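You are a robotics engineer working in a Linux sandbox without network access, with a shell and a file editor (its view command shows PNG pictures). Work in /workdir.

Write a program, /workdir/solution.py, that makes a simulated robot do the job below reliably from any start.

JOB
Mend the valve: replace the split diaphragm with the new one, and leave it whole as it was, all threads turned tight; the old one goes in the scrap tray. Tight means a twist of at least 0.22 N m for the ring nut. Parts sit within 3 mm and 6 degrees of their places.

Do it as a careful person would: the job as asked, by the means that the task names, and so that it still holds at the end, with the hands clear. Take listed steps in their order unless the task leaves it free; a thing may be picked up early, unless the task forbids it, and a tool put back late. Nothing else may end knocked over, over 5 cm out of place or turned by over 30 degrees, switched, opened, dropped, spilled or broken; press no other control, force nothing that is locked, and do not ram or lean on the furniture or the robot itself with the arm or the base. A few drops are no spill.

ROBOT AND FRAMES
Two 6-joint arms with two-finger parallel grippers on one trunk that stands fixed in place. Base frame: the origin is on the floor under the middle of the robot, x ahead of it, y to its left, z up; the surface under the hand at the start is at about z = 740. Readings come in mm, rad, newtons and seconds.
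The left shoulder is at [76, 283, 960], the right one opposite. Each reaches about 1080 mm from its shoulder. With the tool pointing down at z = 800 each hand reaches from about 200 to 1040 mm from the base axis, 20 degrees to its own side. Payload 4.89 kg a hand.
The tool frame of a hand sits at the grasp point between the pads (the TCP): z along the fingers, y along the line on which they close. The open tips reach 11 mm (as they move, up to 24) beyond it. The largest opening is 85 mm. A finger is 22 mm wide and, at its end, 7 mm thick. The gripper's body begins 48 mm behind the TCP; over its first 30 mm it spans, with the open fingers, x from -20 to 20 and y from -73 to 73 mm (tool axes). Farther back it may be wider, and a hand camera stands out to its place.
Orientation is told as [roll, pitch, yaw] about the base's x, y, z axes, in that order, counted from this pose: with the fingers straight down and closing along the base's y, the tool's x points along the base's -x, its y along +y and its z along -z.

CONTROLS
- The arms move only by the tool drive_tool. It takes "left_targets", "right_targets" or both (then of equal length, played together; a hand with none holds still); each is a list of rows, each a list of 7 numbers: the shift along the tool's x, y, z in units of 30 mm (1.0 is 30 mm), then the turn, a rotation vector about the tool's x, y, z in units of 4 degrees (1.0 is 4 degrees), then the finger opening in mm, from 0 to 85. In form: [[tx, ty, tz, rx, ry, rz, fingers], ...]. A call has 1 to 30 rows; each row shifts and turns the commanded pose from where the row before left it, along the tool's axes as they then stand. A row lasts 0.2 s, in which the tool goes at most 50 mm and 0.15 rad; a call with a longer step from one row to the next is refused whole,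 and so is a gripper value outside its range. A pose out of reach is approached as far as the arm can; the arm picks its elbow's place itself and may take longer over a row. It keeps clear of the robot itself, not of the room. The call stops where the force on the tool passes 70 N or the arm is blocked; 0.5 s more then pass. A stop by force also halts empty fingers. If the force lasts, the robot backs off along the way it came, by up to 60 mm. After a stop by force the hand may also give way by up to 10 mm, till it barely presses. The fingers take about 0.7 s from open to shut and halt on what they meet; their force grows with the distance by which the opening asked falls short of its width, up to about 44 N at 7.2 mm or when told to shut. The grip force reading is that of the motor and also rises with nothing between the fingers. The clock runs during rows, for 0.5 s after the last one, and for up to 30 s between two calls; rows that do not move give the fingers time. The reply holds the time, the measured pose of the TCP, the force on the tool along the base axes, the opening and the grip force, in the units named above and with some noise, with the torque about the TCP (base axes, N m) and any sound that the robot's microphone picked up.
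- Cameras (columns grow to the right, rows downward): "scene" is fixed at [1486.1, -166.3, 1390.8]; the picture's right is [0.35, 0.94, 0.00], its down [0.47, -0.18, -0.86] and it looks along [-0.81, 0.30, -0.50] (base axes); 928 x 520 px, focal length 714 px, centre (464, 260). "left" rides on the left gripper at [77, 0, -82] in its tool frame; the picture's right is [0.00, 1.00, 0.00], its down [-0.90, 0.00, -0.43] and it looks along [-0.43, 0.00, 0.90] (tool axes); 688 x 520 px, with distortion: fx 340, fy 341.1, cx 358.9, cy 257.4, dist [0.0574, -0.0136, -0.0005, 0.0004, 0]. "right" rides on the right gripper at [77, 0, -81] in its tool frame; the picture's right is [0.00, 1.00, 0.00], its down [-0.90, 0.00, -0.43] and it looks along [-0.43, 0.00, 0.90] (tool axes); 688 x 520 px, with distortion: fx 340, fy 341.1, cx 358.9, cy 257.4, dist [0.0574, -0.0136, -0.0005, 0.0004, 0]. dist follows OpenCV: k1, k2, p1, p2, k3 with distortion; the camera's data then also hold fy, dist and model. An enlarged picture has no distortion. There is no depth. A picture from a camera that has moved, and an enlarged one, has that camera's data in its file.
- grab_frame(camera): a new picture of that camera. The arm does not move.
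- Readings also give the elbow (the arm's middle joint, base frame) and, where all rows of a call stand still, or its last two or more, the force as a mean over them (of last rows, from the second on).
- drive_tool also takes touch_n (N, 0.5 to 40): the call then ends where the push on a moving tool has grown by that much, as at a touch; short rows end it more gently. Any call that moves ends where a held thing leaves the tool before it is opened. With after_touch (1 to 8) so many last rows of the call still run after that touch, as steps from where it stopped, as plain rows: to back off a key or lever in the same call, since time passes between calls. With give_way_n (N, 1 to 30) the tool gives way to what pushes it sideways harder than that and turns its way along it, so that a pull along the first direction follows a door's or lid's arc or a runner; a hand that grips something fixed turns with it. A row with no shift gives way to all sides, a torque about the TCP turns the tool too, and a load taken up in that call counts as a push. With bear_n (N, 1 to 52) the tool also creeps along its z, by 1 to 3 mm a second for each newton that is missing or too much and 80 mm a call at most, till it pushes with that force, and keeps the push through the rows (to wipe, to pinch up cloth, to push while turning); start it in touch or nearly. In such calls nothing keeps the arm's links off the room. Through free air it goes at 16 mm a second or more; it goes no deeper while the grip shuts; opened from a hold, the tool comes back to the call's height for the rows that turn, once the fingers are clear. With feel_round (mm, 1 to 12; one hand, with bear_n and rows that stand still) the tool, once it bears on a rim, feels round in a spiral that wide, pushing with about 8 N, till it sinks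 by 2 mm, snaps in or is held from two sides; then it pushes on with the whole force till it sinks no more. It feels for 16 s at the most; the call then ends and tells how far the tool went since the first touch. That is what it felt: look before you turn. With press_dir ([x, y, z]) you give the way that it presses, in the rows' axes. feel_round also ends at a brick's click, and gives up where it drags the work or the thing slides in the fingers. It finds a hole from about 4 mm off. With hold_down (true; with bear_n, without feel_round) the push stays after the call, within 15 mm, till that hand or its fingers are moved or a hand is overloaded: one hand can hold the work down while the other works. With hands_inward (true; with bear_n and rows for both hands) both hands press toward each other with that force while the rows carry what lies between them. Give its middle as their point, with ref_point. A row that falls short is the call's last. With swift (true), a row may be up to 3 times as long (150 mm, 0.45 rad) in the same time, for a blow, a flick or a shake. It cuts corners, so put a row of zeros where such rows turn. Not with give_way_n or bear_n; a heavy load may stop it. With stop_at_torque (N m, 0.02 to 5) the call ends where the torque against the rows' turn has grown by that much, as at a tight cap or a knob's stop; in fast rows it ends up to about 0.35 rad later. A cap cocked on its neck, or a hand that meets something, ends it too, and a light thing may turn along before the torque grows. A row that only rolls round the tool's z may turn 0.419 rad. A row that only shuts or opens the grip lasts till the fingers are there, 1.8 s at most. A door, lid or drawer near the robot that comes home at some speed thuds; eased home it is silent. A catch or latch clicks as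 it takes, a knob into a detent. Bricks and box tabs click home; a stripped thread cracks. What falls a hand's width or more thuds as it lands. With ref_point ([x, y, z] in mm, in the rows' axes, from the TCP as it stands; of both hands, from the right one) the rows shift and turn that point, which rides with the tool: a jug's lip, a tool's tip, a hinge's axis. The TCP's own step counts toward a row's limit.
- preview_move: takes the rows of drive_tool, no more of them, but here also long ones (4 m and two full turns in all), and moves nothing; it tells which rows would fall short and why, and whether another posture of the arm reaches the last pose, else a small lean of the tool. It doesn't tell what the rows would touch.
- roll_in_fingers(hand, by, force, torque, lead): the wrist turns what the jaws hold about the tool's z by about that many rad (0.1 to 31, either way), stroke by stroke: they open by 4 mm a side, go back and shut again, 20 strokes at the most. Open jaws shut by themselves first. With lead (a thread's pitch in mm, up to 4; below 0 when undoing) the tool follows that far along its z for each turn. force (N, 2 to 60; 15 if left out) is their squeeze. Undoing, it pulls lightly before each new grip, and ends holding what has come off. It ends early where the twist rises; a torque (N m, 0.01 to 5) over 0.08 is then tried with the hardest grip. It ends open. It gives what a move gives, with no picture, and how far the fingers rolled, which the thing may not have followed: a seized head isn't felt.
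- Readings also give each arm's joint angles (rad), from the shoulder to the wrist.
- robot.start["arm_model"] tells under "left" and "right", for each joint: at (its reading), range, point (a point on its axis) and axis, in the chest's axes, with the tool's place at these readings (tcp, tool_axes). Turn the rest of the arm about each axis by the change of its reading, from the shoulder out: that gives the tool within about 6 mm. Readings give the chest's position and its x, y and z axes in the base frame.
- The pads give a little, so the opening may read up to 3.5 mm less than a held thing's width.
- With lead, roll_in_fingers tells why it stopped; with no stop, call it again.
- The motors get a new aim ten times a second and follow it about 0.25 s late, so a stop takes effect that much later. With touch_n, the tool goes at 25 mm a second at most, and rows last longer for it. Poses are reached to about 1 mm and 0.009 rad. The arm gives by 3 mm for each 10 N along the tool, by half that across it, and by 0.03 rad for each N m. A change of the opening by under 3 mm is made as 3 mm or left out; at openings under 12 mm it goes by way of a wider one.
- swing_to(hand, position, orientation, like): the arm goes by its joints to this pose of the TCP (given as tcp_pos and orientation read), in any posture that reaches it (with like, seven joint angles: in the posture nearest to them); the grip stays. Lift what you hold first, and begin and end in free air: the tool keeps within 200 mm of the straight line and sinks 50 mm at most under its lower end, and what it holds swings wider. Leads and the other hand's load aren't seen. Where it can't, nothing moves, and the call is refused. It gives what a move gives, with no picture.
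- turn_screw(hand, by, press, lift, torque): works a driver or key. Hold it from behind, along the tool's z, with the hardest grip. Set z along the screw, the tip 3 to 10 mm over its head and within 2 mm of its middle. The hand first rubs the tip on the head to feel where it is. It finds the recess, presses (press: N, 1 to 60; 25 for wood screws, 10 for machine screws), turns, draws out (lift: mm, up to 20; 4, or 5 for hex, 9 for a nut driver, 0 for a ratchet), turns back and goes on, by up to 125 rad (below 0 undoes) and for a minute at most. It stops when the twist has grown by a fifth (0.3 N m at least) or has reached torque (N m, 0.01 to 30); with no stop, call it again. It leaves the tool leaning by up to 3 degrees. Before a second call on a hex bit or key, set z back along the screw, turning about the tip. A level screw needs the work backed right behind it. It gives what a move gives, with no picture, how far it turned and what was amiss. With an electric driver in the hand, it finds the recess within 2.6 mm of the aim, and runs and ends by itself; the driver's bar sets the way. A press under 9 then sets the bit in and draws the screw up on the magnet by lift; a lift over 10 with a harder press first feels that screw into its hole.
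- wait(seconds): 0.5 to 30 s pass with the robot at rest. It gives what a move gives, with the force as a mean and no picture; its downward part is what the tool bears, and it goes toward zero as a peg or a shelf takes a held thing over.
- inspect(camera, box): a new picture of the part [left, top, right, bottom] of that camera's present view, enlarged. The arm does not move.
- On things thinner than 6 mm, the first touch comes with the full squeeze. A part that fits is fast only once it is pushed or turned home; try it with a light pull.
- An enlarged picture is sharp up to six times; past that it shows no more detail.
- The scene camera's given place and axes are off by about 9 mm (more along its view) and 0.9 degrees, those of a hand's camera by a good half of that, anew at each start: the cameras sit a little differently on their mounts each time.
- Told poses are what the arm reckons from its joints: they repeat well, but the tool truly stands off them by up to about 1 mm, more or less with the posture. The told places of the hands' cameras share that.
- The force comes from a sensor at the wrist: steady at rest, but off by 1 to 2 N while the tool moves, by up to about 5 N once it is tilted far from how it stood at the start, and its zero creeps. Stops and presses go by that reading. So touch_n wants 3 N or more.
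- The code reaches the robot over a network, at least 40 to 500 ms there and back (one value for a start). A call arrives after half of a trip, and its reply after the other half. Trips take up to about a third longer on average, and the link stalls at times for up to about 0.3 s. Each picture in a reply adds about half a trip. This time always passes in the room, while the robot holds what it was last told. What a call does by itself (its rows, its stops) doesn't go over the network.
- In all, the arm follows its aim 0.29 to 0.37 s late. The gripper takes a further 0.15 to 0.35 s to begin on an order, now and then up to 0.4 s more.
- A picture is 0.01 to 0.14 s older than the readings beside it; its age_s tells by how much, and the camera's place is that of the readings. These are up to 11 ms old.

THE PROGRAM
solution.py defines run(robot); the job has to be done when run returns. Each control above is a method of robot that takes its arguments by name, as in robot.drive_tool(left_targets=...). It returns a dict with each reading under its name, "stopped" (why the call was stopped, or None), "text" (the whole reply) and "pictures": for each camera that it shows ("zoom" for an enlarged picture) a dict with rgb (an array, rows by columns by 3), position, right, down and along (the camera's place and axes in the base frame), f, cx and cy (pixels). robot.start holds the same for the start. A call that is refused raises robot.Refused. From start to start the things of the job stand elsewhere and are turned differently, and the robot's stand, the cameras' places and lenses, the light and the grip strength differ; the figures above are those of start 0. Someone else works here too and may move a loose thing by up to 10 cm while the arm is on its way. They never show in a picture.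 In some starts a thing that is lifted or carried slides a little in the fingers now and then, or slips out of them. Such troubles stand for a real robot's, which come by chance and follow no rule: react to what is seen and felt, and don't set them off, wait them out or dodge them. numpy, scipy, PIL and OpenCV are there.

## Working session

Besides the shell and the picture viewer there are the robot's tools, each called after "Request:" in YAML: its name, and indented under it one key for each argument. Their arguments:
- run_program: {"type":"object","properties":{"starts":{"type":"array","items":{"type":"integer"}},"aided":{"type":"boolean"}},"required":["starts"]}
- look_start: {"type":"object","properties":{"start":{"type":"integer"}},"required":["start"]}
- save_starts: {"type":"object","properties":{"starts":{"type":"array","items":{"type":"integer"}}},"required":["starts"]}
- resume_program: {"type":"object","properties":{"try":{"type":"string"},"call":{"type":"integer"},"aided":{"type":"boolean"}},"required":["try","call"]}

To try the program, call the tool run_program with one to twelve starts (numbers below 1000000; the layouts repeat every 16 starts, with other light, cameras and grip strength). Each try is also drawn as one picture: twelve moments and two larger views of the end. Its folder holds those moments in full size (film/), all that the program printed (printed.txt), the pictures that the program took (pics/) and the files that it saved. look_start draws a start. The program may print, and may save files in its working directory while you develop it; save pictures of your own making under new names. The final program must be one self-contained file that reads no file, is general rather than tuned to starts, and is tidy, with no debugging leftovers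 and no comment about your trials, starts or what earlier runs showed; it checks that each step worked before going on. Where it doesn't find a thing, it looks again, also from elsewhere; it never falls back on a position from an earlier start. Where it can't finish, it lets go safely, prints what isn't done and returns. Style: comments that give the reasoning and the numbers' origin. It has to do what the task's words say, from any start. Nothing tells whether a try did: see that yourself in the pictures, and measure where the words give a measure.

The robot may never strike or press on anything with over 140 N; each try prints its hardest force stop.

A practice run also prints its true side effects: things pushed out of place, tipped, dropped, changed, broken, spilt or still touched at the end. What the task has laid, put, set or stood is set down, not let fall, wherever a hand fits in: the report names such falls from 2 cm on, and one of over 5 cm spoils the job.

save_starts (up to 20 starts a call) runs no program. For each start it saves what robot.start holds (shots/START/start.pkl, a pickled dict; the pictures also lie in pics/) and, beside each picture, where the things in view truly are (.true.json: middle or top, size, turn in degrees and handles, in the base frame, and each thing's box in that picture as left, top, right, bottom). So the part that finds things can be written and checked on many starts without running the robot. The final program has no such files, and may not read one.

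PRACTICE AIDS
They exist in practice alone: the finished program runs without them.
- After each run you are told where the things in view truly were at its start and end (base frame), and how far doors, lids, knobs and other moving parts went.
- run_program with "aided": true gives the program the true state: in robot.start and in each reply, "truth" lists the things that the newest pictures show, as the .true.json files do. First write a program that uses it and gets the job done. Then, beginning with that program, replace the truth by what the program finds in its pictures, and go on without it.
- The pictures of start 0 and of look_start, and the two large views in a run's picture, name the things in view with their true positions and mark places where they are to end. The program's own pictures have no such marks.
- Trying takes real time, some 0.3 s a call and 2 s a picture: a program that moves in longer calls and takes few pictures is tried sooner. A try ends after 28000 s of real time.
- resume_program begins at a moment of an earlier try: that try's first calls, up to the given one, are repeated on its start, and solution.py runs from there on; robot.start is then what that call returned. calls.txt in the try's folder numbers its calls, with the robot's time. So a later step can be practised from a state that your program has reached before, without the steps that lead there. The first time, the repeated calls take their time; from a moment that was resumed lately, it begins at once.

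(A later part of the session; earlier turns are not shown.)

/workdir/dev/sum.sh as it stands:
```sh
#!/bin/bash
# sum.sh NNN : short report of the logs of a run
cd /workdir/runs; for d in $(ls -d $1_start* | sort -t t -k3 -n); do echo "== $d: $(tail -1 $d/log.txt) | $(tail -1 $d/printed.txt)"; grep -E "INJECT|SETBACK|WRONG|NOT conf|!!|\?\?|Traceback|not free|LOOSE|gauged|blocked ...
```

```bash
cd /workdir && ls && wc -l src/*.py && dev/sum.sh 024 200 | head -150
```

```text
dev
my
pics
runs
shots
solution.py
src
start0
  168 src/10_parts.py
   25 src/15_hand.py
  369 src/20_see.py
  175 src/30_arm.py
  293 src/40_bench.py
  598 src/50_job.py
 1628 total
== 024_start16: end 914 calls, cpu 224 rss 334 | The valve is mended.
   #50 INJECT cap
   #52 SETBACK it slipped out of the fingers at [818.6  31.1 903.7]  astray=False
   #121 INJECT cap
   #124 SETBACK it slipped out of the fingers at [779.1  59.9 832.3]  astray=False
   #188 INJECT ring nut
   #190 SETBACK it slipped out of the fingers at [823.7 138.1 905. ]  astray=False
   #228 INJECT ring nut
   #230 SETBACK it slipped out of the fingers at [707.8 174.7 839.8]  astray=False
   #355 INJECT plunger
   #357 SETBACK it slipped out of the fingers at [798.6   1.  872.7]  astray=False
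   #374 NOT confirmed plunger None truth [802, -14, 747] t90 n=2 [t89 s0.43 c0.65 sc27 | t90 s0.28 c0.64 sc-4]
   #450 SETBACK the plunger is nowhere to be seen at [419.  380.4 992.1]  astray=False
   #465 NOT confirmed plunger None truth [802, -14, 747] t90 n=2 [t89 s0.42 c0.66 sc24 | t92 s0.29 c0.63 sc-1]
   #544 SETBACK the plunger is nowhere to be seen at [418.4 379.2 990.8]  astray=False
    ?? #546 leaflet off by 15: [865.2 362.5 741.1] y1 truth [879.0, 459.0, 873.0] y1.0
    ?? #574 leaflet off by 2: [880.7 364.  741.1] y2 truth [879.0, 459.0, 873.0] y1.0
   #585 INJECT plunger
   #587 SETBACK it slipped out of the fingers at [765.6   3.3 835.2]  astray=False
   #633 INJECT split diaphragm
   #635 SETBACK it slipped out of the fingers at [794.3  67.9 861.8]  astray=False
   #798 gauged [899.8 130.7 822.1] t1 truth [900, 130, 821] t0 [t1 s0.66 c0.61 sc60]
== 024_start17: end 919 calls, cpu 315 rss 365 | Not done: the ring nut isn't on the valve; the coil isn't on the valve; the cap isn't on the valve; the ring nut isn't tight.
   #150 INJECT plunger
   #152 SETBACK it slipped out of the fingers at [824.4 106.3 870.6]  astray=False
   #244 INJECT new diaphragm
   #246 SETBACK it slipped out of the fingers at [843.3  85.5 861.7]  astray=False
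   #290 INJECT new diaphragm
   #292 SETBACK it slipped out of the fingers at [873.2 111.5 860.4]  astray=False
   #367 INJECT plunger
   #369 SETBACK it slipped out of the fingers at [855.1 116.  870.4]  astray=False
   #508 INJECT ring nut
   #510 SETBACK it slipped out of the fingers at [767.2 -37.6 899.6]  astray=False
   #550 INJECT ring nut
   #552 SETBACK it slipped out of the fingers at [728.3 -29.  838.9]  astray=False
   #655 SETBACK the cap is nowhere to be seen at [389.8 340.3 987.6]  astray=False
   #742 SETBACK the cap is nowhere to be seen at [390.4 341.2 989.7]  astray=False
    ?? #744 leaflet off by 17: [765.9 309.7 739.9] y3 truth [778.0, 408.0, 873.0] y3.0
   #830 SETBACK the cap is nowhere to be seen at [390.2 342.3 988.5]  astray=False
   #917 SETBACK the cap is nowhere to be seen at [389.8 342.5 988.9]  astray=False
== 024_start22: end 778 calls, cpu 194 rss 348 | The valve is mended.
   #50 INJECT cap
   #52 SETBACK it slipped out of the fingers at [849.6  69.2 904.3]  astray=False
   #89 INJECT coil
   #91 SETBACK it slipped out of the fingers at [899.6 130.5 915.3]  astray=False
   #127 INJECT coil
    !! #128 scrap tray moved [679.0, 9.0, 751.0] y106.0 -> [652.0, -2.0, 751.0] y113.0 t0
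   #129 SETBACK it slipped out of the fingers at [793.1  67.4 912.1]  astray=False
    ?? #132 scrap tray off by 33: [681.6  12.2 741. ] y-74 truth [652.0, -2.0, 751.0] y113.0
    ?? #240 scrap tray off by 3: [649.6  -0.8 741. ] y-68 truth [652.0, -2.0, 751.0] y113.0
   #280 INJECT ring nut
   #282 SETBACK it slipped out of the fingers at [813.6  89.7 895.9]  astray=False
   #373 INJECT split diaphragm
   #375 SETBACK it slipped out of the fingers at [817.6  87.4 861.5]  astray=False
   #421 spot [655.6  -0.3 745. ] not free
   #449 INJECT new diaphragm
   #451 SETBACK it slipped out of the fingers at [756.1 148.3 837.1]  astray=False
   #497 INJECT new diaphragm
   #499 SETBACK it slipped out of the fingers at [757.4 137.4 835.2]  astray=False
== 024_start26: end 152 calls, cpu 45 rss 338 | Not done: the new diaphragm isn't on the valve; the coil isn't on the valve; the cap isn't on the valve; the split diaphragm isn't in the scrap tray.
   #50 INJECT cap
   #52 SETBACK it slipped out of the fingers at [815.6  13.2 902. ]  astray=False
   #87 INJECT coil
   #89 SETBACK it slipped out of the fingers at [806.6   0.1 911.3]  astray=False
   #114 SETBACK there is no room to take hold of the coil at [905.1 151.6 867.3]  astray=False
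   #126 SETBACK there is no room to take hold of the coil at [905.3 151.1 866.6]  astray=False
   #138 SETBACK there is no room to take hold of the coil at [905.8 151.3 865.9]  astray=False
   #150 SETBACK there is no room to take hold of the coil at [905.8 152.  866.2]  astray=False
== 024_start31: end 873 calls, cpu 164 rss 344 | The valve is mended.
   #50 INJECT cap
   #52 SETBACK it slipped out of the fingers at [820.   91.5 904. ]  astray=False
   #123 INJECT cap
   #125 SETBACK it slipped out of the fingers at [760.8 104.2 833.1]  astray=False
   #163 SETBACK it slipped out of the fingers at [810.3  59.8 792. ] stopped in row 5 (left hand): the held thing left the tool; the commanded pose i astray=False
   #273 INJECT plunger
   #275 SETBACK it slipped out of the fingers at [756.6   6.8 871.9]  astray=False
   #320 INJECT plunger
   #322 SETBACK it slipped out of the fingers at [719.9 -37.5 791.6]  astray=False
   #434 INJECT split diaphragm
   #436 SETBACK it slipped out of the fingers at [767.1 144.6 861.7]  astray=False
   #483 spot [603.1  70.7 744.7] not free
   #519 INJECT new diaphragm
   #521 SETBACK it slipped out of the fingers at [789.5 131.2 861.5]  astray=False
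   #651 INJECT ring nut
   #653 SETBACK it slipped out of the fingers at [719.2  11.7 902.9]  astray=False
   #742 SETBACK it slipped out of the fingers at [809.8  61.5 872.4] stopped in row 7 (left hand): the held thing left the tool; the commanded pose i astray=True
   #784 SETBACK it slipped out of the fingers at [749.5  80.3 837.1] stopped in row 6 (left hand): the held thing left the tool; the commanded pose i astray=True
== 024_start34: end 800 calls, cpu 156 rss 351 | The valve is mended.
   #150 INJECT plunger
   #152 SETBACK it slipped out of the fingers at [812.5  43.9 871.3]  astray=False
   #194 INJECT plunger
   #196 SETBACK it slipped out of the fingers at [830.7  37.5 838.1]  astray=False
   #242 INJECT split diaphragm
   #244 SETBACK it slipped out of the fingers at [749.4  85.6 861.6]  astray=False
   #288 INJECT split diaphragm
   #290 SETBACK it slipped out of the fingers at [688.5  70.1 845.2]  astray=False
   #441 INJECT guide tube
    !! #442 ring nut moved [690.0, -60.0, 750.0] y120.0 -> [690.0, -77.0, 750.0] y111.0 t0
   #443 SETBACK it slipped out of the fingers at [705.5  16.2 905.5]  astray=False
   #466 NOT confirmed ring nut None truth [690, -77, 750] t0 n=1 [t1 s0.08 c0.38 sc-36 | t180 s0.06 c0.30 sc-69]
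   #497 hold yaw=15 lean=0->0 LOOSE off=[ 1.3 -0.   6.3] w=50.7
   #537 INJECT guide tube
   #539 SETBACK it slipped out of the fingers at [572.6 -95.4 842.9]  astray=False
   #574 SETBACK the hand has no free way there at [637.9 -98.1 821.9]  astray=False
    ?? #626 leaflet off by 14: [909.5 235.9 740.1] y8 truth [905.0, 321.0, 873.0] y5.0
   #710 INJECT coil
   #712 SETBACK it slipped out of the fingers at [798.6  -4.7 908.7]  astray=False
== 024_start36: end 304 calls, cpu 90 rss 337 | Not done: the new diaphragm isn't on the valve; the guide tube isn't on the valve; the ring nut isn't on the valve; the coil isn't on the valve; the cap isn't on the valve; the split diaphragm isn't in the scrap tray; the ring nut isn't tight.
   #49 INJECT cap
   #51 SETBACK it slipped out of the fingers at [779.7  10.4 904.5]  astray=False
   #87 INJECT coil
   #89 SETBACK it slipped out of the fingers at [809.2  76.  911.4]  astray=False
   #137 INJECT ring nut
   #139 SETBACK it slipped out of the fingers at [814.1  95.3 905. ]  astray=False
   #181 INJECT guide tube
   #183 SETBACK it slipped out of the fingers at [814.1  91.1 903.5]  astray=False
   #223 INJECT guide tube
   #225 SETBACK it slipped out of the fingers at [768.7 -29.1 847.2]  astray=False
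   #254 SETBACK the hand has no free way there at [858.2   8.9 821.9]  astray=False
   #270 SETBACK the hand has no free way there at [857.4   8.8 823.4]  astray=False
   #286 SETBACK the hand has no free way there at [858.3   8.8 823.3]  astray=False
   #302 SETBACK the hand has no free way there at [858.    9.5 822.5]  astray=False
== 024_start45: end 577 calls, cpu 463 rss 341 | Not done: the new diaphragm isn't on the valve; the coil isn't on the valve; the cap isn't on the valve; the split diaphragm isn't in the scrap tray.
   #50 INJECT cap
   #52 SETBACK it slipped out of the fingers at [781.1 189.1 902.2]  astray=False
    ?? #80 leaflet off by 18: [786.2 309.5 740.3] y5 truth [760.0, 403.0, 873.0] y5.0
   #90 SETBACK it slipped out of the fingers at [899.9 228.5 913.7] stopped in row 7 (left hand): the held thing left the tool; the commanded pose i astray=False
    ?? #121 leaflet off by 3: [769.7 305.  740.3] y7 truth [760.0, 403.0, 873.0] y5.0
   #129 INJECT coil
   #131 SETBACK it slipped out of the fingers at [823.1 228.1 901.1]  astray=False
   #223 SETBACK the coil is nowhere to be seen at [443.2 417.5 989.6]  astray=False
   #312 SETBACK the coil is nowhere to be seen at [441.1 418.4 990.5]  astray=False
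   #397 SETBACK the coil is nowhere to be seen at [444.4 418.1 989.4]  astray=False
   #483 SETBACK the hand was stopped on its way at [536.1 503.9 970.5] stopped in row 13 (left hand): the force on the tool passed its limit at 70 N (t astray=True
    ?? #485 leaflet off by 17: [752.2 304.5 740.3] y5 truth [761.0, 402.0, 873.0] y5.0
   #575 SETBACK the coil is nowhere to be seen at [768.3 231.2 832.2]  astray=False
```

```bash
cd /workdir && cat src/10_parts.py src/15_hand.py
```

```text
from collections import Counter, namedtuple
from functools import lru_cache
from itertools import islice, product

import cv2
import numpy as np
from scipy.spatial.transform import Rotation

UP = np.array([0.0, 0.0, 1.0])


def unit(v):
    return v / np.maximum(np.linalg.norm(v, axis=-1, keepdims=True), 1e-9)


def turn(vector):
    return Rotation.from_rotvec(vector).as_matrix()


def frame_about(axis):
    """A rotation matrix whose last column is the axis."""
    side = unit(np.cross([0.0, 1.0, 0.0] if abs(axis[1]) < 0.9 else [1.0, 0.0, 0.0], axis))
    return np.column_stack([side, np.cross(axis, side), axis])


class Shape:
    """A round thing, given by its half section: corners (radius, height over its foot) that run from the
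    bottom outward, up and back. A third entry gives another paint to the face that begins there."""

    CELL = 0.125
    BORDER = 12.0

    def __init__(self, paint, *corners):
        self.section = np.array([c[:2] for c in corners], float)
        self.paints = [c[2] if len(c) > 2 else paint for c in corners]
        self.radius, self.height = self.section.max(axis=0)
        size = (np.array([self.height + 2 * self.BORDER, self.radius + self.BORDER]) / self.CELL).astype(int)
        solid = np.zeros(size, np.uint8)
        cv2.fillPoly(solid, [np.round((self.section + [0, self.BORDER]) / self.CELL).astype(np.int32)], 1)
        outside, inside = (cv2.distanceTransform(mask, cv2.DIST_L2, cv2.DIST_MASK_PRECISE) for mask in (1 - solid, solid))
        self.field = (outside - inside) * self.CELL

    def distance(self, radius, height):
        """Signed distance to the surface: from the table near the shape, and straight on from the table's border."""
        rows, columns = (height + self.BORDER) / self.CELL, radius / self.CELL
        row, column = np.clip(rows, 0, self.field.shape[0] - 1), np.minimum(columns, self.field.shape[1] - 1)
        beyond = np.hypot(rows - row, columns - column) * self.CELL
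        return self.field[(row + 0.5).astype(int), (column + 0.5).astype(int)] + beyond

    def faces(self):
        """Each face of the section with its outward normal and paint."""
        for start, end, paint in zip(self.section, np.roll(self.section, -1, axis=0), self.paints):
            if start[0] > 0 or end[0] > 0:
                yield start, end, unit(np.array([end[1] - start[1], start[0] - end[0]])), paint


def diaphragm_shape(paint):
    return Shape(paint, (0, 0), (15, 0), (16.2, 1.3), (16.2, 3.7), (6.9, 3.7), (6.9, 19.4), (3, 19.4), (3, 25.8),
                 (1.8, 27), (0, 27))


# Sections in mm, measured by laying them over enlarged pictures of the parts from several sides.
CAP = Shape("red", (6.6, 0), (13.8, 0), (13.8, 12.7), (12.6, 14), (0, 14), (0, 9.4), (5.3, 9.4), (5.3, 1.4))
COIL = Shape("black", (12.1, 0), (18.8, 0), (18.8, 4, "yellow"), (18.8, 32), (18.8, 36), (12.1, 36),
             (10.9, 34.5, None), (10.9, 1.5))
NUT = Shape("grey", (23.3, 0), (26.2, 0), (26.2, 19), (11.4, 19), (11.4, 17.2, None), (21.8, 17.2, None), (21.8, 1.5))
TUBE = Shape("brass", (9.1, 0), (14.7, 0), (16.2, 1.4), (16.2, 5.5), (19.1, 5.5), (19.1, 9.4), (10.3, 9.4), (10.3, 47.4),
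             (8.9, 48.8), (5, 48.8), (5, 56.6), (3.7, 57.8), (0, 57.8), (0, 45, None), (7.4, 45, None), (7.4, 1.7))
PLUNGER = Shape("steel", (4.9, 0), (7, 0), (7, 7.7), (7, 8.5), (7, 26.4), (5.4, 28), (0, 28), (0, 8, "black"),
                (3.5, 8, "black"), (3.5, 1.4))
STACK = Shape("grey", (0, 0), (26.2, 0), (26.2, 19), (18.8, 19, "black"), (18.8, 23, "yellow"), (18.8, 51, "black"),
              (18.8, 55, "black"), (13.8, 55, "red"), (13.8, 67.7, "red"), (12.6, 69, "red"), (0, 69))  # nut, coil and cap
NECK = Shape("white", (0, 0), (20.9, 0), (20.9, 15.8), (16.8, 15.8), (16.8, 6), (0, 6))


class Body:
    """A shape with a pose: the middle of its foot and the direction of its axis."""

    def __init__(self, shape, foot, axis=UP):
        self.shape, self.foot, self.axis = shape, np.array(foot, float), np.array(axis, float)
        self.middle = self.at(shape.height / 2)
        self.tilt = np.arccos(np.clip(self.axis[2], -1, 1))
        self.top = self.middle[2] + abs(self.axis[2]) * shape.height / 2 + np.sin(self.tilt) * shape.radius

    @classmethod
    def about(cls, shape, middle, axis):
        return cls(shape, middle - axis * shape.height / 2, axis)

    def at(self, height):
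        return self.foot + height * self.axis

    def moved(self, axes, shift):
        return Body(self.shape, axes @ self.foot + shift, axes @ self.axis)

    def distance(self, points):
        offsets = points - self.foot
        height = offsets @ self.axis
        radius = np.sqrt(np.maximum(np.einsum("...i,...i", offsets, offsets) - height ** 2, 0))
        return self.shape.distance(radius, height)

    def outline(self, eye, spacing):
        """Points and tangents on the lines that can show as edges: the rims, and the flanks as seen from eye."""
        frame = frame_about(self.axis)
        points, tangents = [], []
        for radius, height in self.shape.section[self.shape.section[:, 0] > 0]:
            angles = np.linspace(0, 2 * np.pi, max(8, int(2 * np.pi * radius / spacing)), endpoint=False)
            cos, sin = np.cos(angles), np.sin(angles)
            points.append(np.column_stack([radius * cos, radius * sin, np.full_like(cos, height)]))
            tangents.append(np.column_stack([-sin, cos, 0 * cos]))
        x, y, _ = (eye - self.foot) @ frame
        for start, end, normal, _ in self.shape.faces():
            if normal[0] > 0.99 and np.hypot(x, y) > start[0]:
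                heights = np.arange(start[1] + spacing / 2, end[1], spacing)
                for side in (-1, 1):
                    angle = np.arctan2(y, x) + side * np.arccos(start[0] / np.hypot(x, y))
                    points.append(np.outer(heights, UP) + start[0] * np.array([np.cos(angle), np.sin(angle), 0]))
                    tangents.append(np.tile(UP, (len(heights), 1)))
        return self.foot + np.vstack(points) @ frame.T, np.vstack(tangents) @ frame.T

    def skin(self, spacing):
        """Points spread evenly over the surface, with their normals and paints."""
        frame = frame_about(self.axis)
        points, normals, paints = [], [], []
        for start, end, normal, paint in self.shape.faces():
            length = np.linalg.norm(end - start)
            count = int(np.pi * (start[0] + end[0]) * length / spacing ** 2) + 1
            radius, height = (start + np.outer((np.arange(count) + 0.5) / count, end - start)).T
            angles = 2.39996 * np.arange(count)  # the golden angle spreads them without a pattern
            cos, sin = np.cos(angles), np.sin(angles)
            points.append(np.column_stack([radius * cos, radius * sin, height]))
            normals.append(np.column_stack([normal[0] * cos, normal[0] * sin, np.full(count, normal[1])]))
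            paints += [paint] * count
        return self.foot + np.vstack(points) @ frame.T, np.vstack(normals) @ frame.T, np.array(paints, object)

    def surface(self, spacing):
        """Points on the rims and the faces."""
        return np.vstack([self.outline(self.foot, spacing)[0], self.skin(spacing)[0]])


class Box:
    """A block from low to high in a frame of its own (origin, axes)."""

    def __init__(self, low, high, origin=(0, 0, 0), axes=np.eye(3)):
        self.half, self.axes = np.abs(np.subtract(high, low)) / 2, axes
        self.middle = origin + axes @ np.add(low, high) / 2
        self.top = self.middle[2] + np.abs(axes[2]) @ self.half

    def distance(self, points):
        beyond = np.abs((points - self.middle) @ self.axes) - self.half
        return np.linalg.norm(np.maximum(beyond, 0), axis=-1) + np.minimum(beyond.max(axis=-1), 0)

    def surface(self, spacing):
        """Points on its faces, the corners among them."""
        ticks = [np.linspace(-1, 1, int(np.ceil(2 * h / spacing)) + 1) for h in np.maximum(self.half, 0.1)]
        grid = np.stack(np.meshgrid(*ticks), axis=-1).reshape(-1, 3)
        return self.middle + (grid[np.abs(grid).max(axis=1) == 1] * self.half) @ self.axes.T


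RAY_STEPS = np.concatenate([np.arange(0.5, 4, 0.5), np.arange(4, 70, 1.5)])


def in_sight(points, eye, bodies):
    """Which points the eye sees, with these bodies in the way."""
    rays = points[:, None] + RAY_STEPS[:, None] * unit(eye - points)[:, None]
    seen = np.ones(len(points), bool)
    for body in bodies:
        seen[seen] = body.distance(rays[seen]).min(axis=1) > -0.3
    return seen


def tip_reach(opening):
    """How far the fingertips stand beyond the TCP: they swing on 57 mm links, from 11 mm open to 24 mm shut."""
    return 11 + 0.94 * (np.sqrt(57.1 ** 2 - (opening / 2 - 4.9) ** 2) - 43)


def finger_boxes(opening, origin=(0, 0, 0), axes=np.eye(3)):
    """Both fingers in the tool frame: pad, back and links, measured from pictures of the gripper."""
    y, z = opening / 2, tip_reach(opening)
    blocks = [(11, y, y + 7, z - 37, z), (11, y + 7, y + 13.5, z - 37, z - 6), (14, y + 7, y + 21, z - 40, z - 28),
              (14, y + 4, y + 29, z - 56, z - 38), (19.5, y + 6, y + 20, -60, z - 40)]
    return [Box((-x, side * y0, z0), (x, side * y1, z1), origin, axes) for x, y0, y1, z0, z1 in blocks for side in (-1, 1)]


CAMERA = np.array([77.0, 0.0, -82.0])  # in the tool frame, as the task tells it
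# The rest of the hand in the tool frame: palm with links, housing, camera with its bracket, and the box opposite.
HAND_BOXES = [Box((-20, -73, -100), (20, 73, -48)), Box((-38, -38, -200), (38, 38, -85)),
              Box((38, -24, -125), (97, 24, -81)), Box((-54, -18, -120), (-31, 18, -80))]


@lru_cache(maxsize=None)
def hand_points(opening):
    """Points all over the hand in the tool frame, densest on the fingers."""
    return np.vstack([box.surface(6) for box in finger_boxes(opening)] + [box.surface(14) for box in HAND_BOXES])
```

```bash
cd /workdir && cat src/20_see.py
```

```text
# A paint's colour next to the table's, which cancels the light and the camera's cast: the logarithms of red over
# green, blue over green and brightness, as (mean, spread), sampled from pictures of the parts.
PAINTS = {
    "table": ((0.0, 0.0, -0.1), (0.06, 0.06, 0.5)),
    "red": ((1.2, -0.22, -0.7), (0.32, 0.16, 0.8)),
    "yellow": ((0.3, -1.15, -0.5), (0.12, 0.32, 0.7)),
    "brass": ((0.35, -1.0, -0.7), (0.15, 0.32, 0.8)),
    "brown": ((0.38, -0.41, -0.9), (0.09, 0.11, 0.5)),
    "blue": ((-0.42, 0.42, -0.5), (0.18, 0.14, 0.7)),
    "grey": ((0.12, -0.11, -0.55), (0.05, 0.05, 0.45)),
    "black": ((0.14, -0.13, -1.1), (0.09, 0.09, 0.45)),
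    "steel": ((0.15, -0.17, 0.0), (0.06, 0.07, 0.7)),
    "white": ((0.16, -0.21, 0.2), (0.08, 0.09, 0.4)),
}
FAINT_EDGE = 80  # a step of 8 % in colour: well over the grain, and about what a crease in one paint shows
UNSEEN = 0.25  # the vote of what is hidden or outside the picture: neither for nor against
HEADINGS = 8  # directions into which the coarse search sorts edges


class View:
    """A picture without distortion, with the camera's place. mount is what is known of the camera's error:
    a shift (mm) and a turn (rad) in its own axes."""

    def __init__(self, picture, mount, table_colour=None):
        self.rgb, self.table_colour = picture["rgb"], table_colour
        self.usable = np.ones(self.rgb.shape[:2], np.uint8)
        self.focal = np.array([picture["f"], picture.get("fy", picture["f"])])
        self.centre = np.array([picture["cx"], picture["cy"]])
        if picture.get("dist") is not None:
            matrix = np.array([[self.focal[0], 0, self.centre[0]], [0, self.focal[1], self.centre[1]], [0, 0, 1]])
            self.rgb, self.usable = (cv2.undistort(i, matrix, np.array(picture["dist"])) for i in (self.rgb, self.usable))
        self.usable = cv2.erode(self.usable, np.ones((7, 7), np.uint8), borderValue=0)
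        told = np.column_stack([picture["right"], picture["down"], picture["along"]])
        self.told = np.array(picture["position"], float), Rotation.from_matrix(told).as_matrix()
        self.correct(mount)
        self.expect([])

    def expect(self, things):
        """Marks where things show that aren't looked for."""
        self.known, self._maps = cv2.dilate(self.covered_by(things), np.ones((5, 5))), {}

    def correct(self, mount):
        self.eye = self.told[0] + self.told[1] @ mount[:3]
        self.axes = self.told[1] @ turn(mount[3:])

    def project(self, points):
        local = (points - self.eye) @ self.axes
        return local[..., :2] / np.maximum(local[..., 2:], 5.0) * self.focal + self.centre

    def scale(self, point):
        """Pixels per mm at a point."""
        return self.focal[0] / max((point - self.eye) @ self.axes[:, 2], 50.0)

    def cast(self, pixels, z):
        """Where the rays through these pixels meet the level z."""
        flat = (np.asarray(pixels, float) - self.centre) / self.focal
        rays = np.concatenate([flat, np.ones_like(flat[..., :1])], axis=-1) @ self.axes.T
        return self.eye + rays * (z - self.eye[2]) / np.minimum(rays[..., 2:], -1e-6)

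    def index(self, pixels):
        """Rows and columns of these pixels; those outside land on the border, which is never usable."""
        height, width = self.usable.shape
        return (np.clip(pixels[..., 1] + 0.5, 0, height - 1).astype(int),
                np.clip(pixels[..., 0] + 0.5, 0, width - 1).astype(int))

    def shows(self, pixels):
        return self.usable[self.index(pixels)] > 0

    def covered_by(self, things):
        """The pixels within the outlines of these boxes or bodies."""
        mask = np.zeros_like(self.usable)
        for thing in things:
            cv2.fillConvexPoly(mask, cv2.convexHull(np.rint(self.project(thing.surface(15))).astype(np.int32)), 1)
        return mask

    def colour_at(self, points):
        pixels = self.project(points)
        return np.median(self.rgb[self.index(pixels[self.shows(pixels)])], axis=0)

    def paint(self, name):
        """For each pixel, how well it matches the paint, from 0 to 1; half of that where a known thing shows."""
        if "tint" not in self._maps:
            soft = cv2.GaussianBlur(self.rgb.astype(np.float32), (0, 0), 1.2)
            red, green, blue = cv2.split(np.log((soft + 8) / np.float32(self.table_colour + 8)))
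            self._maps["tint"] = np.dstack([red - green, blue - green, (red + green + blue) / 3])
        if name not in self._maps:
            mean, spread = np.float32(PAINTS[name])
            match = np.exp(-0.25 * (((self._maps["tint"] - mean) / spread) ** 2).sum(axis=2))
            self._maps[name] = match * self.usable / (1 + self.known)
        return self._maps[name]

    def slopes(self, blur):
        """The colour's change along columns and rows, in thousandths and scaled so that a step reads the same at
        any blur. Logarithms make an edge in the shade count like one in the light."""
        blur = min((1, 1.6, 2.4, 3.6), key=lambda level: abs(level - blur))
        if blur not in self._maps:
            soft = cv2.GaussianBlur(np.log(self.rgb.astype(np.float32) + 25), (0, 0), blur)
            self._maps[blur] = [np.int16(cv2.Sobel(soft, -1, *d, scale=2500 * blur / 8)) for d in ((1, 0), (0, 1))]
        return self._maps[blur]

    def edge_maps(self, slack):
        """For each heading and pixel, whether an edge of that heading passes within slack pixels, in per cent."""
        key = ("edges", max(1, round(slack)))
        if key not in self._maps:
            dx, dy = map(np.float32, self.slopes(min(slack / 3, 1.6)))
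            disc = cv2.getStructuringElement(cv2.MORPH_ELLIPSE, (key[1] | 1,) * 2)
            maps = []
            for angle in np.arange(HEADINGS) * np.pi / HEADINGS:
                votes = edge_vote(step_across(dx, dy, float(np.cos(angle)), float(np.sin(angle))) / 2)
                votes = cv2.GaussianBlur(cv2.dilate(votes, disc), (0, 0), key[1] / 3)
                maps.append(np.uint8(100 * np.where(self.usable, votes, np.float32(UNSEEN)) + 0.5))
            self._maps[key] = np.array(maps)
        return self._maps[key]

    def normals(self, points, tangents):
        along = unit(self.project(points + 0.1 * tangents) - self.project(points))
        return np.column_stack([along[:, 1], -along[:, 0]])

    def edges_of(self, body, others, spacing):
        """The body's visible edge points and their tangents; where edges coincide in the picture, one is kept."""
        points, tangents = body.outline(self.eye, spacing)
        seen = np.flatnonzero(in_sight(points, self.eye, [body, *others]))
        cells = np.floor(self.project(points[seen]) / (0.6 * spacing * self.scale(body.middle)))
        seen = seen[np.unique(cells @ [1, 1e4], return_index=True)[1]]
        return points[seen], tangents[seen]

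    def faces_of(self, body, others, spacing):
        """Points on the body's visible faces, by paint."""
        points, normals, paints = body.skin(spacing)
        seen = (unit(self.eye - points) * normals).sum(axis=1) > 0.45
        seen[seen] = in_sight(points[seen], self.eye, [body, *others])
        return {paint: points[seen & (paints == paint)] for paint in set(paints[seen]) - {None}}

    def likeness(self, edges, faces, shifts, slack):
        """How well edges (points, tangents) and painted faces show in the picture under each of the shifts."""
        middle = np.median(shifts, axis=0)
        normals = self.normals(edges[0] + middle, edges[1])
        headings = np.rint(np.arctan2(normals[:, 1], normals[:, 0]) / np.pi * HEADINGS).astype(int) % HEADINGS
        maps = self.edge_maps(slack * self.scale(middle + edges[0].mean(axis=0)))
        score = maps[(headings, *self.index(self.project(shifts[:, None] + edges[0])))].mean(axis=1) / 100
        count = sum(map(len, faces.values()))
        for paint, points in faces.items():
            score += 0.6 * self.paint(paint)[self.index(self.project(shifts[:, None] + points))].sum(axis=1) / count
        return score

    def patches(self, paint, z, area):
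        """The middles, cast onto the level z, of the patches of a paint that have about this area (mm2), best first."""
        mask = cv2.morphologyEx(np.uint8(self.paint(paint) > 0.5), cv2.MORPH_CLOSE, np.ones((3, 3)))
        _, _, stats, middles = cv2.connectedComponentsWithStats(mask)
        places = self.cast(middles[1:], z)
        misfit = np.abs(np.log(stats[1:, cv2.CC_STAT_AREA] / np.array([self.scale(p) ** 2 for p in places]) / area))
        return [places[i] for i in np.argsort(misfit) if misfit[i] < 2]


def step_across(dx, dy, nx, ny):
    """The colour step across an edge with this normal; a step along it counts against it."""
    across, along = dx * nx + dy * ny, dy * nx - dx * ny
    across, along = (np.sqrt(np.einsum("...i,...i", step, step)) for step in (across, along))
    return np.maximum(across - 1.5 * along, 0)


def edge_vote(step):
    return step ** 2 / (step ** 2 + FAINT_EDGE ** 2)


def edge_equations(view, body, others, reach):
    """Searches across each of the body's edges for the picture's, within about reach (mm). Returns how each edge
    point moves with the body's shift and turn and with the camera's, how far it should move, and its weight."""
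    points, tangents = view.edges_of(body, others, 1.5)
    keep = view.shows(view.project(points))
    if keep.sum() < 5:
        return np.zeros((0, 12)), np.zeros(0), np.zeros(0)
    points, normals = points[keep], view.normals(points[keep], tangents[keep])
    scale = view.scale(body.middle)
    spread = max(reach * scale, 1.0)
    ticks, tick = np.linspace(-3 * spread, 3 * spread, 31, retstep=True)
    pixels = np.float32(view.project(points)[:, None] + ticks[:, None] * normals[:, None])
    dx, dy = (cv2.remap(slope, pixels, None, cv2.INTER_LINEAR) for slope in view.slopes(spread / 3))
    steps = step_across(dx, dy, normals[:, None, :1], normals[:, None, 1:])
    before, here, after = steps[:, :-2], steps[:, 1:-1], steps[:, 2:]
    peak = (here > before) & (here >= after)
    offsets = ticks[1:-1] + peak * tick * 0.5 * (after - before) / np.maximum(2 * here - before - after, 1e-6)
    votes = peak * edge_vote(here) * np.exp(-0.5 * (offsets / spread) ** 2)
    best = np.arange(len(points)), votes.argmax(axis=1)
    local = (points - view.eye) @ view.axes
    pull = normals * view.focal / local[:, 2:]
    pull = np.column_stack([pull, -(pull * local[:, :2]).sum(axis=1) / local[:, 2]]) / scale
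    world = pull @ view.axes.T
    rates = np.hstack([world, np.cross(points - body.middle, world), -pull, -np.cross(local, pull)])
    return rates, offsets[best] / scale, votes[best]


def solve_step(equations, columns, reach, spreads, so_far):
    """The least-squares step for these columns of the edge equations, given how far each may stray in all."""
    rates, offsets, weights = (np.concatenate(part) for part in zip(*equations))
    weighted = rates[:, columns].T * weights / (3 * reach) ** 2  # neighbouring points err together
    stiffness = 1 / np.square(spreads)
    return np.linalg.solve(weighted @ rates[:, columns] + np.diag(stiffness), weighted @ offsets - stiffness * so_far)


class Match:
    """A body laid onto the edges in some views. shift (mm) and tilt (rad) tell how far the guess may be off.
    support is the share of its edges that show, colour how well its paints do, and score ranks rival poses."""

    def __init__(self, body, views, others, shift=(10, 10, 10), tilt=0.4):
        moved = np.zeros(6)
        for reach in (2, 1.5, 1.2, 1, 0.7, 0.5, 0.35, 0.35):
            equations = [edge_equations(view, body, others, reach) for view in views]
            step = solve_step(equations, slice(6), reach, [*shift, tilt, tilt, tilt], moved)
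            moved += step
            body = Body.about(body.shape, body.middle + step[:3], turn(step[3:]) @ body.axis)
        votes = np.concatenate([weights for _, _, weights in equations])
        paints = [np.zeros(0)]
        for view in views:
            for paint, points in view.faces_of(body, others, 2.5).items():
                pixels = view.project(points)
                paints.append(view.paint(paint)[view.index(pixels[view.shows(pixels)])])
        paints = np.concatenate(paints)
        self.body = body
        self.support = votes.sum() / max(len(votes), 25 * len(views))
        self.colour = paints.sum() / max(len(paints), 5)
        # A pose that explains more edges beats one that merely claims fewer.
        self.score = (votes - 0.3).sum() * (0.3 + self.colour)
        # In a close view, true poses have a support of 0.55 to 0.9 and chance ones of under 0.4.
        self.good = self.support > 0.47 and self.colour > 0.2
        self.likely = self.support > 0.33 and self.colour > 0.2


def grid(centre, radius, step):
    """Points of the plane within radius of a centre."""
    ticks = np.arange(-(radius // step), radius // step + 1) * step
    points = np.stack(np.meshgrid(ticks, ticks), axis=-1).reshape(-1, 2)
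    return points[np.linalg.norm(points, axis=1) <= radius] + centre[:2]


def level_grid(centre, radius, step):
    """Points in space, level with a centre and within radius of it."""
    return np.insert(grid(centre, radius, step), 2, centre[2], axis=1)


def search(shape, views, places, axes, ground, slack, count):
    """The likeliest bodies with their middle over one of the places and one of the axes, resting on the ground
    (a function that gives the height under points)."""
    found = []
    spacing = max(shape.radius, shape.height / 2) / 4
    for axis in axes:
        body = Body.about(shape, np.zeros(3), axis)
        hull = body.surface(1.5 * spacing)
        under = hull[:, :2] - 2 * unit(hull[:, :2])  # 2 mm slimmer, or what lies against a wall would land on top of it
        middles = np.column_stack([places, (ground(places[:, None] + under) - hull[:, 2]).max(axis=1)])
        body = Body.about(shape, np.median(middles, axis=0), axis)
        scores = sum(view.likeness(view.edges_of(body, (), spacing), view.faces_of(body, (), spacing),
                                   middles - body.middle, slack) for view in views)
        for _ in range(min(count, 3)):
            best = scores.argmax()
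            found.append((scores[best], Body.about(shape, middles[best], axis)))
            scores[np.linalg.norm(places - places[best], axis=1) < 3 * slack] = 0
    return [body for _, body in sorted(found, key=lambda entry: -entry[0])[:count]]


def directions(tilts):
    """Unit vectors at these tilts (degrees) from upright, about 20 degrees apart all round."""
    return [np.array([np.sin(tilt) * np.cos(angle), np.sin(tilt) * np.sin(angle), np.cos(tilt)])
            for tilt in np.radians(tilts)
            for angle in np.linspace(0, 2 * np.pi, max(1, round(18 * np.sin(tilt))), endpoint=False)]


def best_match(shape, views, places, axes, ground, others):
    """The pose that suits the views best: a coarse search, a finer one round each of its likeliest finds
    (either way up, since the ends of some parts look alike), and then the edge fit."""
    guesses = search(shape, views, places, axes, ground, 2.5, 14)
    if len(axes) == 1:
        guesses = search(shape, views, grid(guesses[0].middle, 4, 1), axes, ground, 1, 1)
        return Match(guesses[0], views, others, (5, 5, 1.5), 0.03)
    matches = []
    for guess in guesses + [Body.about(shape, g.middle, -g.axis) for g in guesses[:3]]:
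        sides = frame_about(guess.axis)[:, :2]
        near = [unit(guess.axis + sides @ offset) for offset in grid(np.zeros(2), 0.21, 0.1)]
        guess, = search(shape, views, grid(guess.middle, 5, 1), near, ground, 1, 1)
        matches.append(Match(guess, views, others, (3, 3, 3), 0.1))
    return max(matches, key=lambda match: match.score)


class Sketch:
    """A larger thing that stands flat on the table, known by one rectangle of it (corners in its own frame), the
    paint inside that, the boxes that it fills, and the yaws (degrees) that it may have."""

    def __init__(self, corners, paint, boxes, yaws):
        corners = np.array(corners, float)
        sides = np.roll(corners, -1, axis=0) - corners
        along = np.linspace(0.1, 0.9, 12)[:, None, None]
        self.points, self.tangents = (corners + along * sides).reshape(-1, 3), np.tile(unit(sides), (12, 1))
        self.faces = {paint: self.points + 3 * np.roll(self.tangents, -1, axis=0)}
        self.blocks, self.yaws = boxes, np.radians(yaws)
        self.place, self.yaw = None, 0.0

    def boxes(self):
        axes = turn(self.yaw * UP)
        return [Box(-b.half, b.half, self.place + axes @ b.middle, axes @ b.axes) for b in self.blocks]

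    def best(self, view, centre, radius, yaws, slack):
        """The best of a grid of places and yaws, as (score, place, yaw)."""
        places, found = level_grid(centre, radius, slack), []
        for yaw in yaws:
            axes = turn(yaw * UP)
            faces = {paint: points @ axes.T for paint, points in self.faces.items()}
            scores = view.likeness((self.points @ axes.T, self.tangents @ axes.T), faces, places, 1.5 * slack)
            shown = view.shows(view.project(places[:, None] + self.points @ axes.T)).mean(axis=1)
            scores += (0.75 - UNSEEN) * (1 - shown)  # the arm may hide a good part of it, which then scores middling
            scores -= 0.01 * np.linalg.norm(places - centre, axis=1) / radius  # where nothing shows, it stays put
            found.append((scores.max(), places[scores.argmax()], yaw))
        return max(found, key=lambda entry: entry[0])

    def near(self, view, place, yaw, slack):
        """The best pose within six times slack (mm) of this one."""
        spread = 3 * slack / np.linalg.norm(self.points[:, :2], axis=1).max()
        return self.best(view, place, 6 * slack, yaw + spread * np.array([0, -1, 1, -2, 2, -3, 3]) / 3, slack)

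    def watch(self, view, leads, radius, slack):
        """Looks for it round the leads, and takes the new pose if that shows clearly, and better than the old.
        A full view scores about 1.3: up to 1 for its edges and 0.6 for its paint."""
        old = 0 if self.place is None else self.near(view, self.place, self.yaw, slack)[0]
        rough = sorted((self.best(view, lead, radius, self.yaws, 3 * slack) for lead in leads), key=lambda entry: -entry[0])
        score, place, yaw = max((self.near(view, *entry[1:], slack) for entry in rough[:6]), key=lambda entry: entry[0],
                                default=(0, None, None))
        if score > max(0.9, old + 0.12):
            self.place, self.yaw = place, yaw

    def sharpen(self, view):
        """Corrects its pose from a closer view, which may show only a part of it."""
        if self.place is not None:
            score, place, yaw = self.near(view, self.place, self.yaw, 2.5)
            if score > 0.8:
                _, self.place, self.yaw = self.near(view, place, yaw, 1)


def leaflet_sketch():
    """An A3 sheet (420 by 297 mm) on a card stand. It faces its own -y and leans back from its lower edge."""
    lean = np.radians(26.5)
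    back, top = 297 * np.sin(lean), 297 * np.cos(lean)
    boxes = [Box((-210, 0, 0), (210, 6, 297), axes=turn([-lean, 0, 0])), Box((-210, 0, 0), (210, 195, 5))]
    sketch = Sketch([(-210, 0, 0), (210, 0, 0), (210, back, top), (-210, back, top)], "white", boxes, range(-66, 67, 3))
    # The table that shows in front of it and beside it tells its edges from the lines that are printed on it.
    beside = [np.linspace((x, 0, 0), (x, back / 3, top / 3), 8) for x in (-216, 216)]
    sketch.faces["table"] = np.vstack([np.linspace((-200, -4, 0), (200, -4, 0), 24), *beside])
    return sketch


def tray_sketch():
    """The scrap tray: 110 by 85 mm and 22 high, with a floor of 4 mm and walls of 3."""
    walls = [Box((52 * s, -42.5, 0), (55 * s, 42.5, 22)) for s in (-1, 1)]
    walls += [Box((-55, 39.5 * s, 0), (55, 42.5 * s, 22)) for s in (-1, 1)]
    return Sketch([(-55, -42.5, 22), (55, -42.5, 22), (55, 42.5, 22), (-55, 42.5, 22)], "red",
                  [Box((-55, -42.5, 0), (55, 42.5, 4)), *walls], range(-90, 90, 8))


def base_sketch():
    """The valve's plate and housing about its axis, with the inlet and the hose barb as one bar through it."""
    return Sketch([(-70, -42, 3), (70, -42, 3), (70, 42, 3), (-70, 42, 3)], "steel",
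                  [Box((-70, -42, 0), (70, 42, 3)), Box((-32, -23, 0), (32, 23, 42)), Box((-62, -10, 12), (62, 10, 32))],
                  range(-90, 90, 2))


def best_along(body, way, shifts, views, others, play):
    """The best match among these shifts of a body along one way, for a body that has play (mm) across it."""
    return max((Match(Body(body.shape, body.foot + shift * way, body.axis), views, others, (play, play, 3), 0.03 * play)
                for shift in shifts), key=lambda match: match.score)
```

```bash
cd /workdir && cat src/30_arm.py
```

```text
class Setback(Exception):
    """A step didn't work out. The job looks again and carries on from what it then sees."""


class Slipped(Setback):
    pass


def make_pose(place, yaw=0.0, lean=0.0):
    """A pose of the tool: place of the TCP, yaw, and lean about the line on which the fingers close, which stays
    level. A lean above zero lifts the camera."""
    return np.array([*place, yaw, lean], float)


def raised(pose, by):
    return pose + [0, 0, by, 0, 0]


def tool_axes(pose):
    (cy, cl), (sy, sl) = np.cos(pose[3:]), np.sin(pose[3:])
    return np.array([[-cy * cl, -sy, -cy * sl], [-sy * cl, cy, -sy * sl], [sl, 0, -cl]])


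def wrapped(angle):
    return (angle + np.pi) % (2 * np.pi) - np.pi


def steps_between(start, end, shift, twist):
    """Poses from start (left out) to end, at most shift mm and twist rad apart."""
    count = max(np.linalg.norm(end[:3] - start[:3]) / shift, np.linalg.norm(end[3:] - start[3:]) / twist)
    return list(np.linspace(start, end, int(np.ceil(count - 0.05)) + 1)[1:])


class Links:
    """Where the arm's links are for a pose of the tool, in closed form, with the lengths from its model."""

    RADIUS = 40  # of the forearm and the wrist's housings

    def __init__(self, start, side):
        model, chest = start["arm_model"][side], np.array(start["chest position"])
        point, axis, tcp = np.array(model["point"]) + chest, np.array(model["axis"]), np.array(model["tcp"]) + chest
        wrist = point[5] + ((point[6] - point[5]) @ axis[5]) * axis[5]
        self.shoulder = point[0]
        self.upper, self.fore = (np.linalg.norm(np.cross(point[b] - point[a], axis[1])) for a, b in ((1, 3), (3, 4)))
        self.aside = (point[0] - wrist) @ axis[1]
        self.wrist, self.tool = np.linalg.norm(wrist - point[5]), np.linalg.norm(tcp - wrist)
        self.roll_range = model["range"][6][1]

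    def facing(self, pose):
        x, y, _ = pose[:3] - self.tool * tool_axes(pose)[:, 2] - self.shoulder
        return np.arctan2(y, x) + np.arcsin(np.clip(self.aside / np.hypot(x, y), -1, 1))

    def points(self, pose):
        """Points along the forearm and the wrist, or None where the pose is out of reach."""
        facing, (_, across, along) = self.facing(pose), tool_axes(pose).T
        normal = np.array([-np.sin(facing), np.cos(facing), 0])
        link = unit(np.cross(along, normal))
        roll = np.arctan2(-across @ link, across @ np.cross(link, along))
        wrist = pose[:3] - self.tool * along
        knuckle = wrist - self.wrist * link
        end = knuckle + self.aside * normal
        span = np.linalg.norm(end - self.shoulder)
        # 6 mm short of the stretched arm, where it still follows well, and 0.15 rad short of the wrist's stop.
        if not 250 < span < self.upper + self.fore - 6 or max(abs(roll), abs(pose[3] - facing)) > self.roll_range - 0.15:
            return None
        way = (end - self.shoulder) / span
        out = (self.upper ** 2 - self.fore ** 2 + span ** 2) / (2 * span)
        elbow = self.shoulder + out * way + np.sqrt(self.upper ** 2 - out ** 2) * np.cross(way, normal)
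        corners = [elbow, end, end + 20 * normal, knuckle, wrist, wrist - 15 * along, wrist + 60 * along]
        return np.vstack([np.linspace(a, b, 8) for a, b in zip(corners, corners[1:])])

    def reaches(self, pose):
        return self.points(pose) is not None


GIVE = 0.8  # mm for each newton: how far the stretched arm lags behind its command when it pushes or pulls


class Arm:
    """Turns poses into the rows of drive_tool. Rows are steps from the commanded pose, which the robot doesn't tell,
    so the arm reckons it (aim) and takes the measured pose for it wherever the two are known to agree."""

    def __init__(self, robot, side):
        self.robot, self.side, self.links = robot, side, Links(robot.start, side)
        self.opening, self.load = 85.0, None  # load: the held body in the tool frame
        self.read(robot.start, sync=True)

    def read(self, reply, sync=False):
        self.stopped = reply["stopped"]
        self.place = np.array(reply[self.side + "_tcp_pos"], float)
        self.axes = Rotation.from_euler("xyz", reply[self.side + "_orientation"]).as_matrix() @ np.diag([-1, 1, -1])
        self.width = reply[self.side + "_grip_width"]
        # A pose out of reach isn't reported as a stop, but it leaves the command where the hand is.
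        give = GIVE * np.linalg.norm(reply[self.side + "_ft_force"])
        self.astray = not sync and np.linalg.norm(self.place - self.aim[0]) > 5 + give
        if sync or self.stopped or self.astray:
            self.aim = self.place, self.axes
        if self.load is not None and (self.width < 2 or "left the tool" in (self.stopped or "")):
            self.load = None
            raise Slipped("it slipped out of the fingers")

    @property
    def pose(self):
        place, axes = self.aim
        pose = make_pose(place, np.arctan2(-axes[0, 1], axes[1, 1]), np.arctan2(axes[2, 0], -axes[2, 2]))
        facing = self.links.facing(pose)
        pose[3] = facing + wrapped(pose[3] - facing)
        return pose

    def held(self):
        return self.load.moved(self.axes, self.place)

    def drive(self, poses, **options):
        """One row for each pose. Tells whether all of them ran."""
        for first in range(0, len(poses), 30):
            rows = []
            for pose in poses[first:first + 30]:
                (place, axes), self.aim = self.aim, (pose[:3], tool_axes(pose))
                twist = Rotation.from_matrix(axes.T @ self.aim[1]).as_rotvec(degrees=True)
                rows.append([float(v) for v in (*(pose[:3] - place) @ axes / 30, *twist / 4, self.opening)])
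            self.read(self.robot.drive_tool(**{self.side + "_targets": rows}, **options))
            if self.stopped or self.astray:
                return False
        return True

    def move(self, *path):
        """Through free air; gently with a load. The arm only corrects errors of over a millimetre, so the last 3 mm
        are two short rows downward, after which it stands within half a millimetre of its command."""
        shift, twist = (40, 0.13) if self.load is None else (16, 0.09)
        poses, goal = [self.pose], path[-1]
        for pose in [*path[:-1], raised(goal, 3)]:
            leg = steps_between(poses[-1], pose, shift, twist)
            poses += leg + leg[-1:] * 2  # the arm lags by two rows, and would cut the corner
        if not self.drive(poses[1:] + [raised(goal, 1.5), goal]):
            raise Setback("the hand was stopped on its way")
        self.aim = self.place, self.axes

    def settle(self, pose):
        """Corrects what is left of the way to a pose that has to be met closely."""
        for _ in range(3):
            if np.linalg.norm(self.place[:2] - pose[:2]) > 0.3 or np.abs(self.pose - pose)[3:].max() > 0.004:
                self.move(pose)

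    def feel_to(self, goal, force, row=1.5):
        """Goes toward the goal until it meets this force. Tells whether it did. A stop takes 0.25 s, so the length
        of a row sets how far the force overshoots: by about 3 N for each mm."""
        return not self.drive(steps_between(self.pose, goal, row, 0.05) + [goal], touch_n=force)

    def touch_down(self, goal, force, row=1.5):
        """As feel_to, but since the force reading wanders, a touch counts only if it comes again at the same place."""
        last = None
        while self.feel_to(goal, force, row):
            if last is not None and last - self.place[2] < 0.7:
                return True
            last = self.place[2]
        return False

    def feel_round(self):
        """Circles a held part on the rim that it has met, till it sinks in."""
        rows = {self.side + "_targets": [[0] * 6 + [self.opening]] * 5}
        self.read(self.robot.drive_tool(**rows, bear_n=12, feel_round=3), sync=True)

    def set_fingers(self, opening):
        self.opening = float(min(opening, 85))
        if opening > 0:
            self.load = None
        self.read(self.robot.drive_tool(**{self.side + "_targets": [[0] * 6 + [self.opening]] * 2}))

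    def roll(self, **options):
        """Turns what is between the fingers, stroke by stroke. Tells why that ended, if not for want of strokes."""
        self.load = None
        self.read(self.robot.roll_in_fingers(hand=self.side, force=30, **options), sync=True)
        return self.stopped or ""
```

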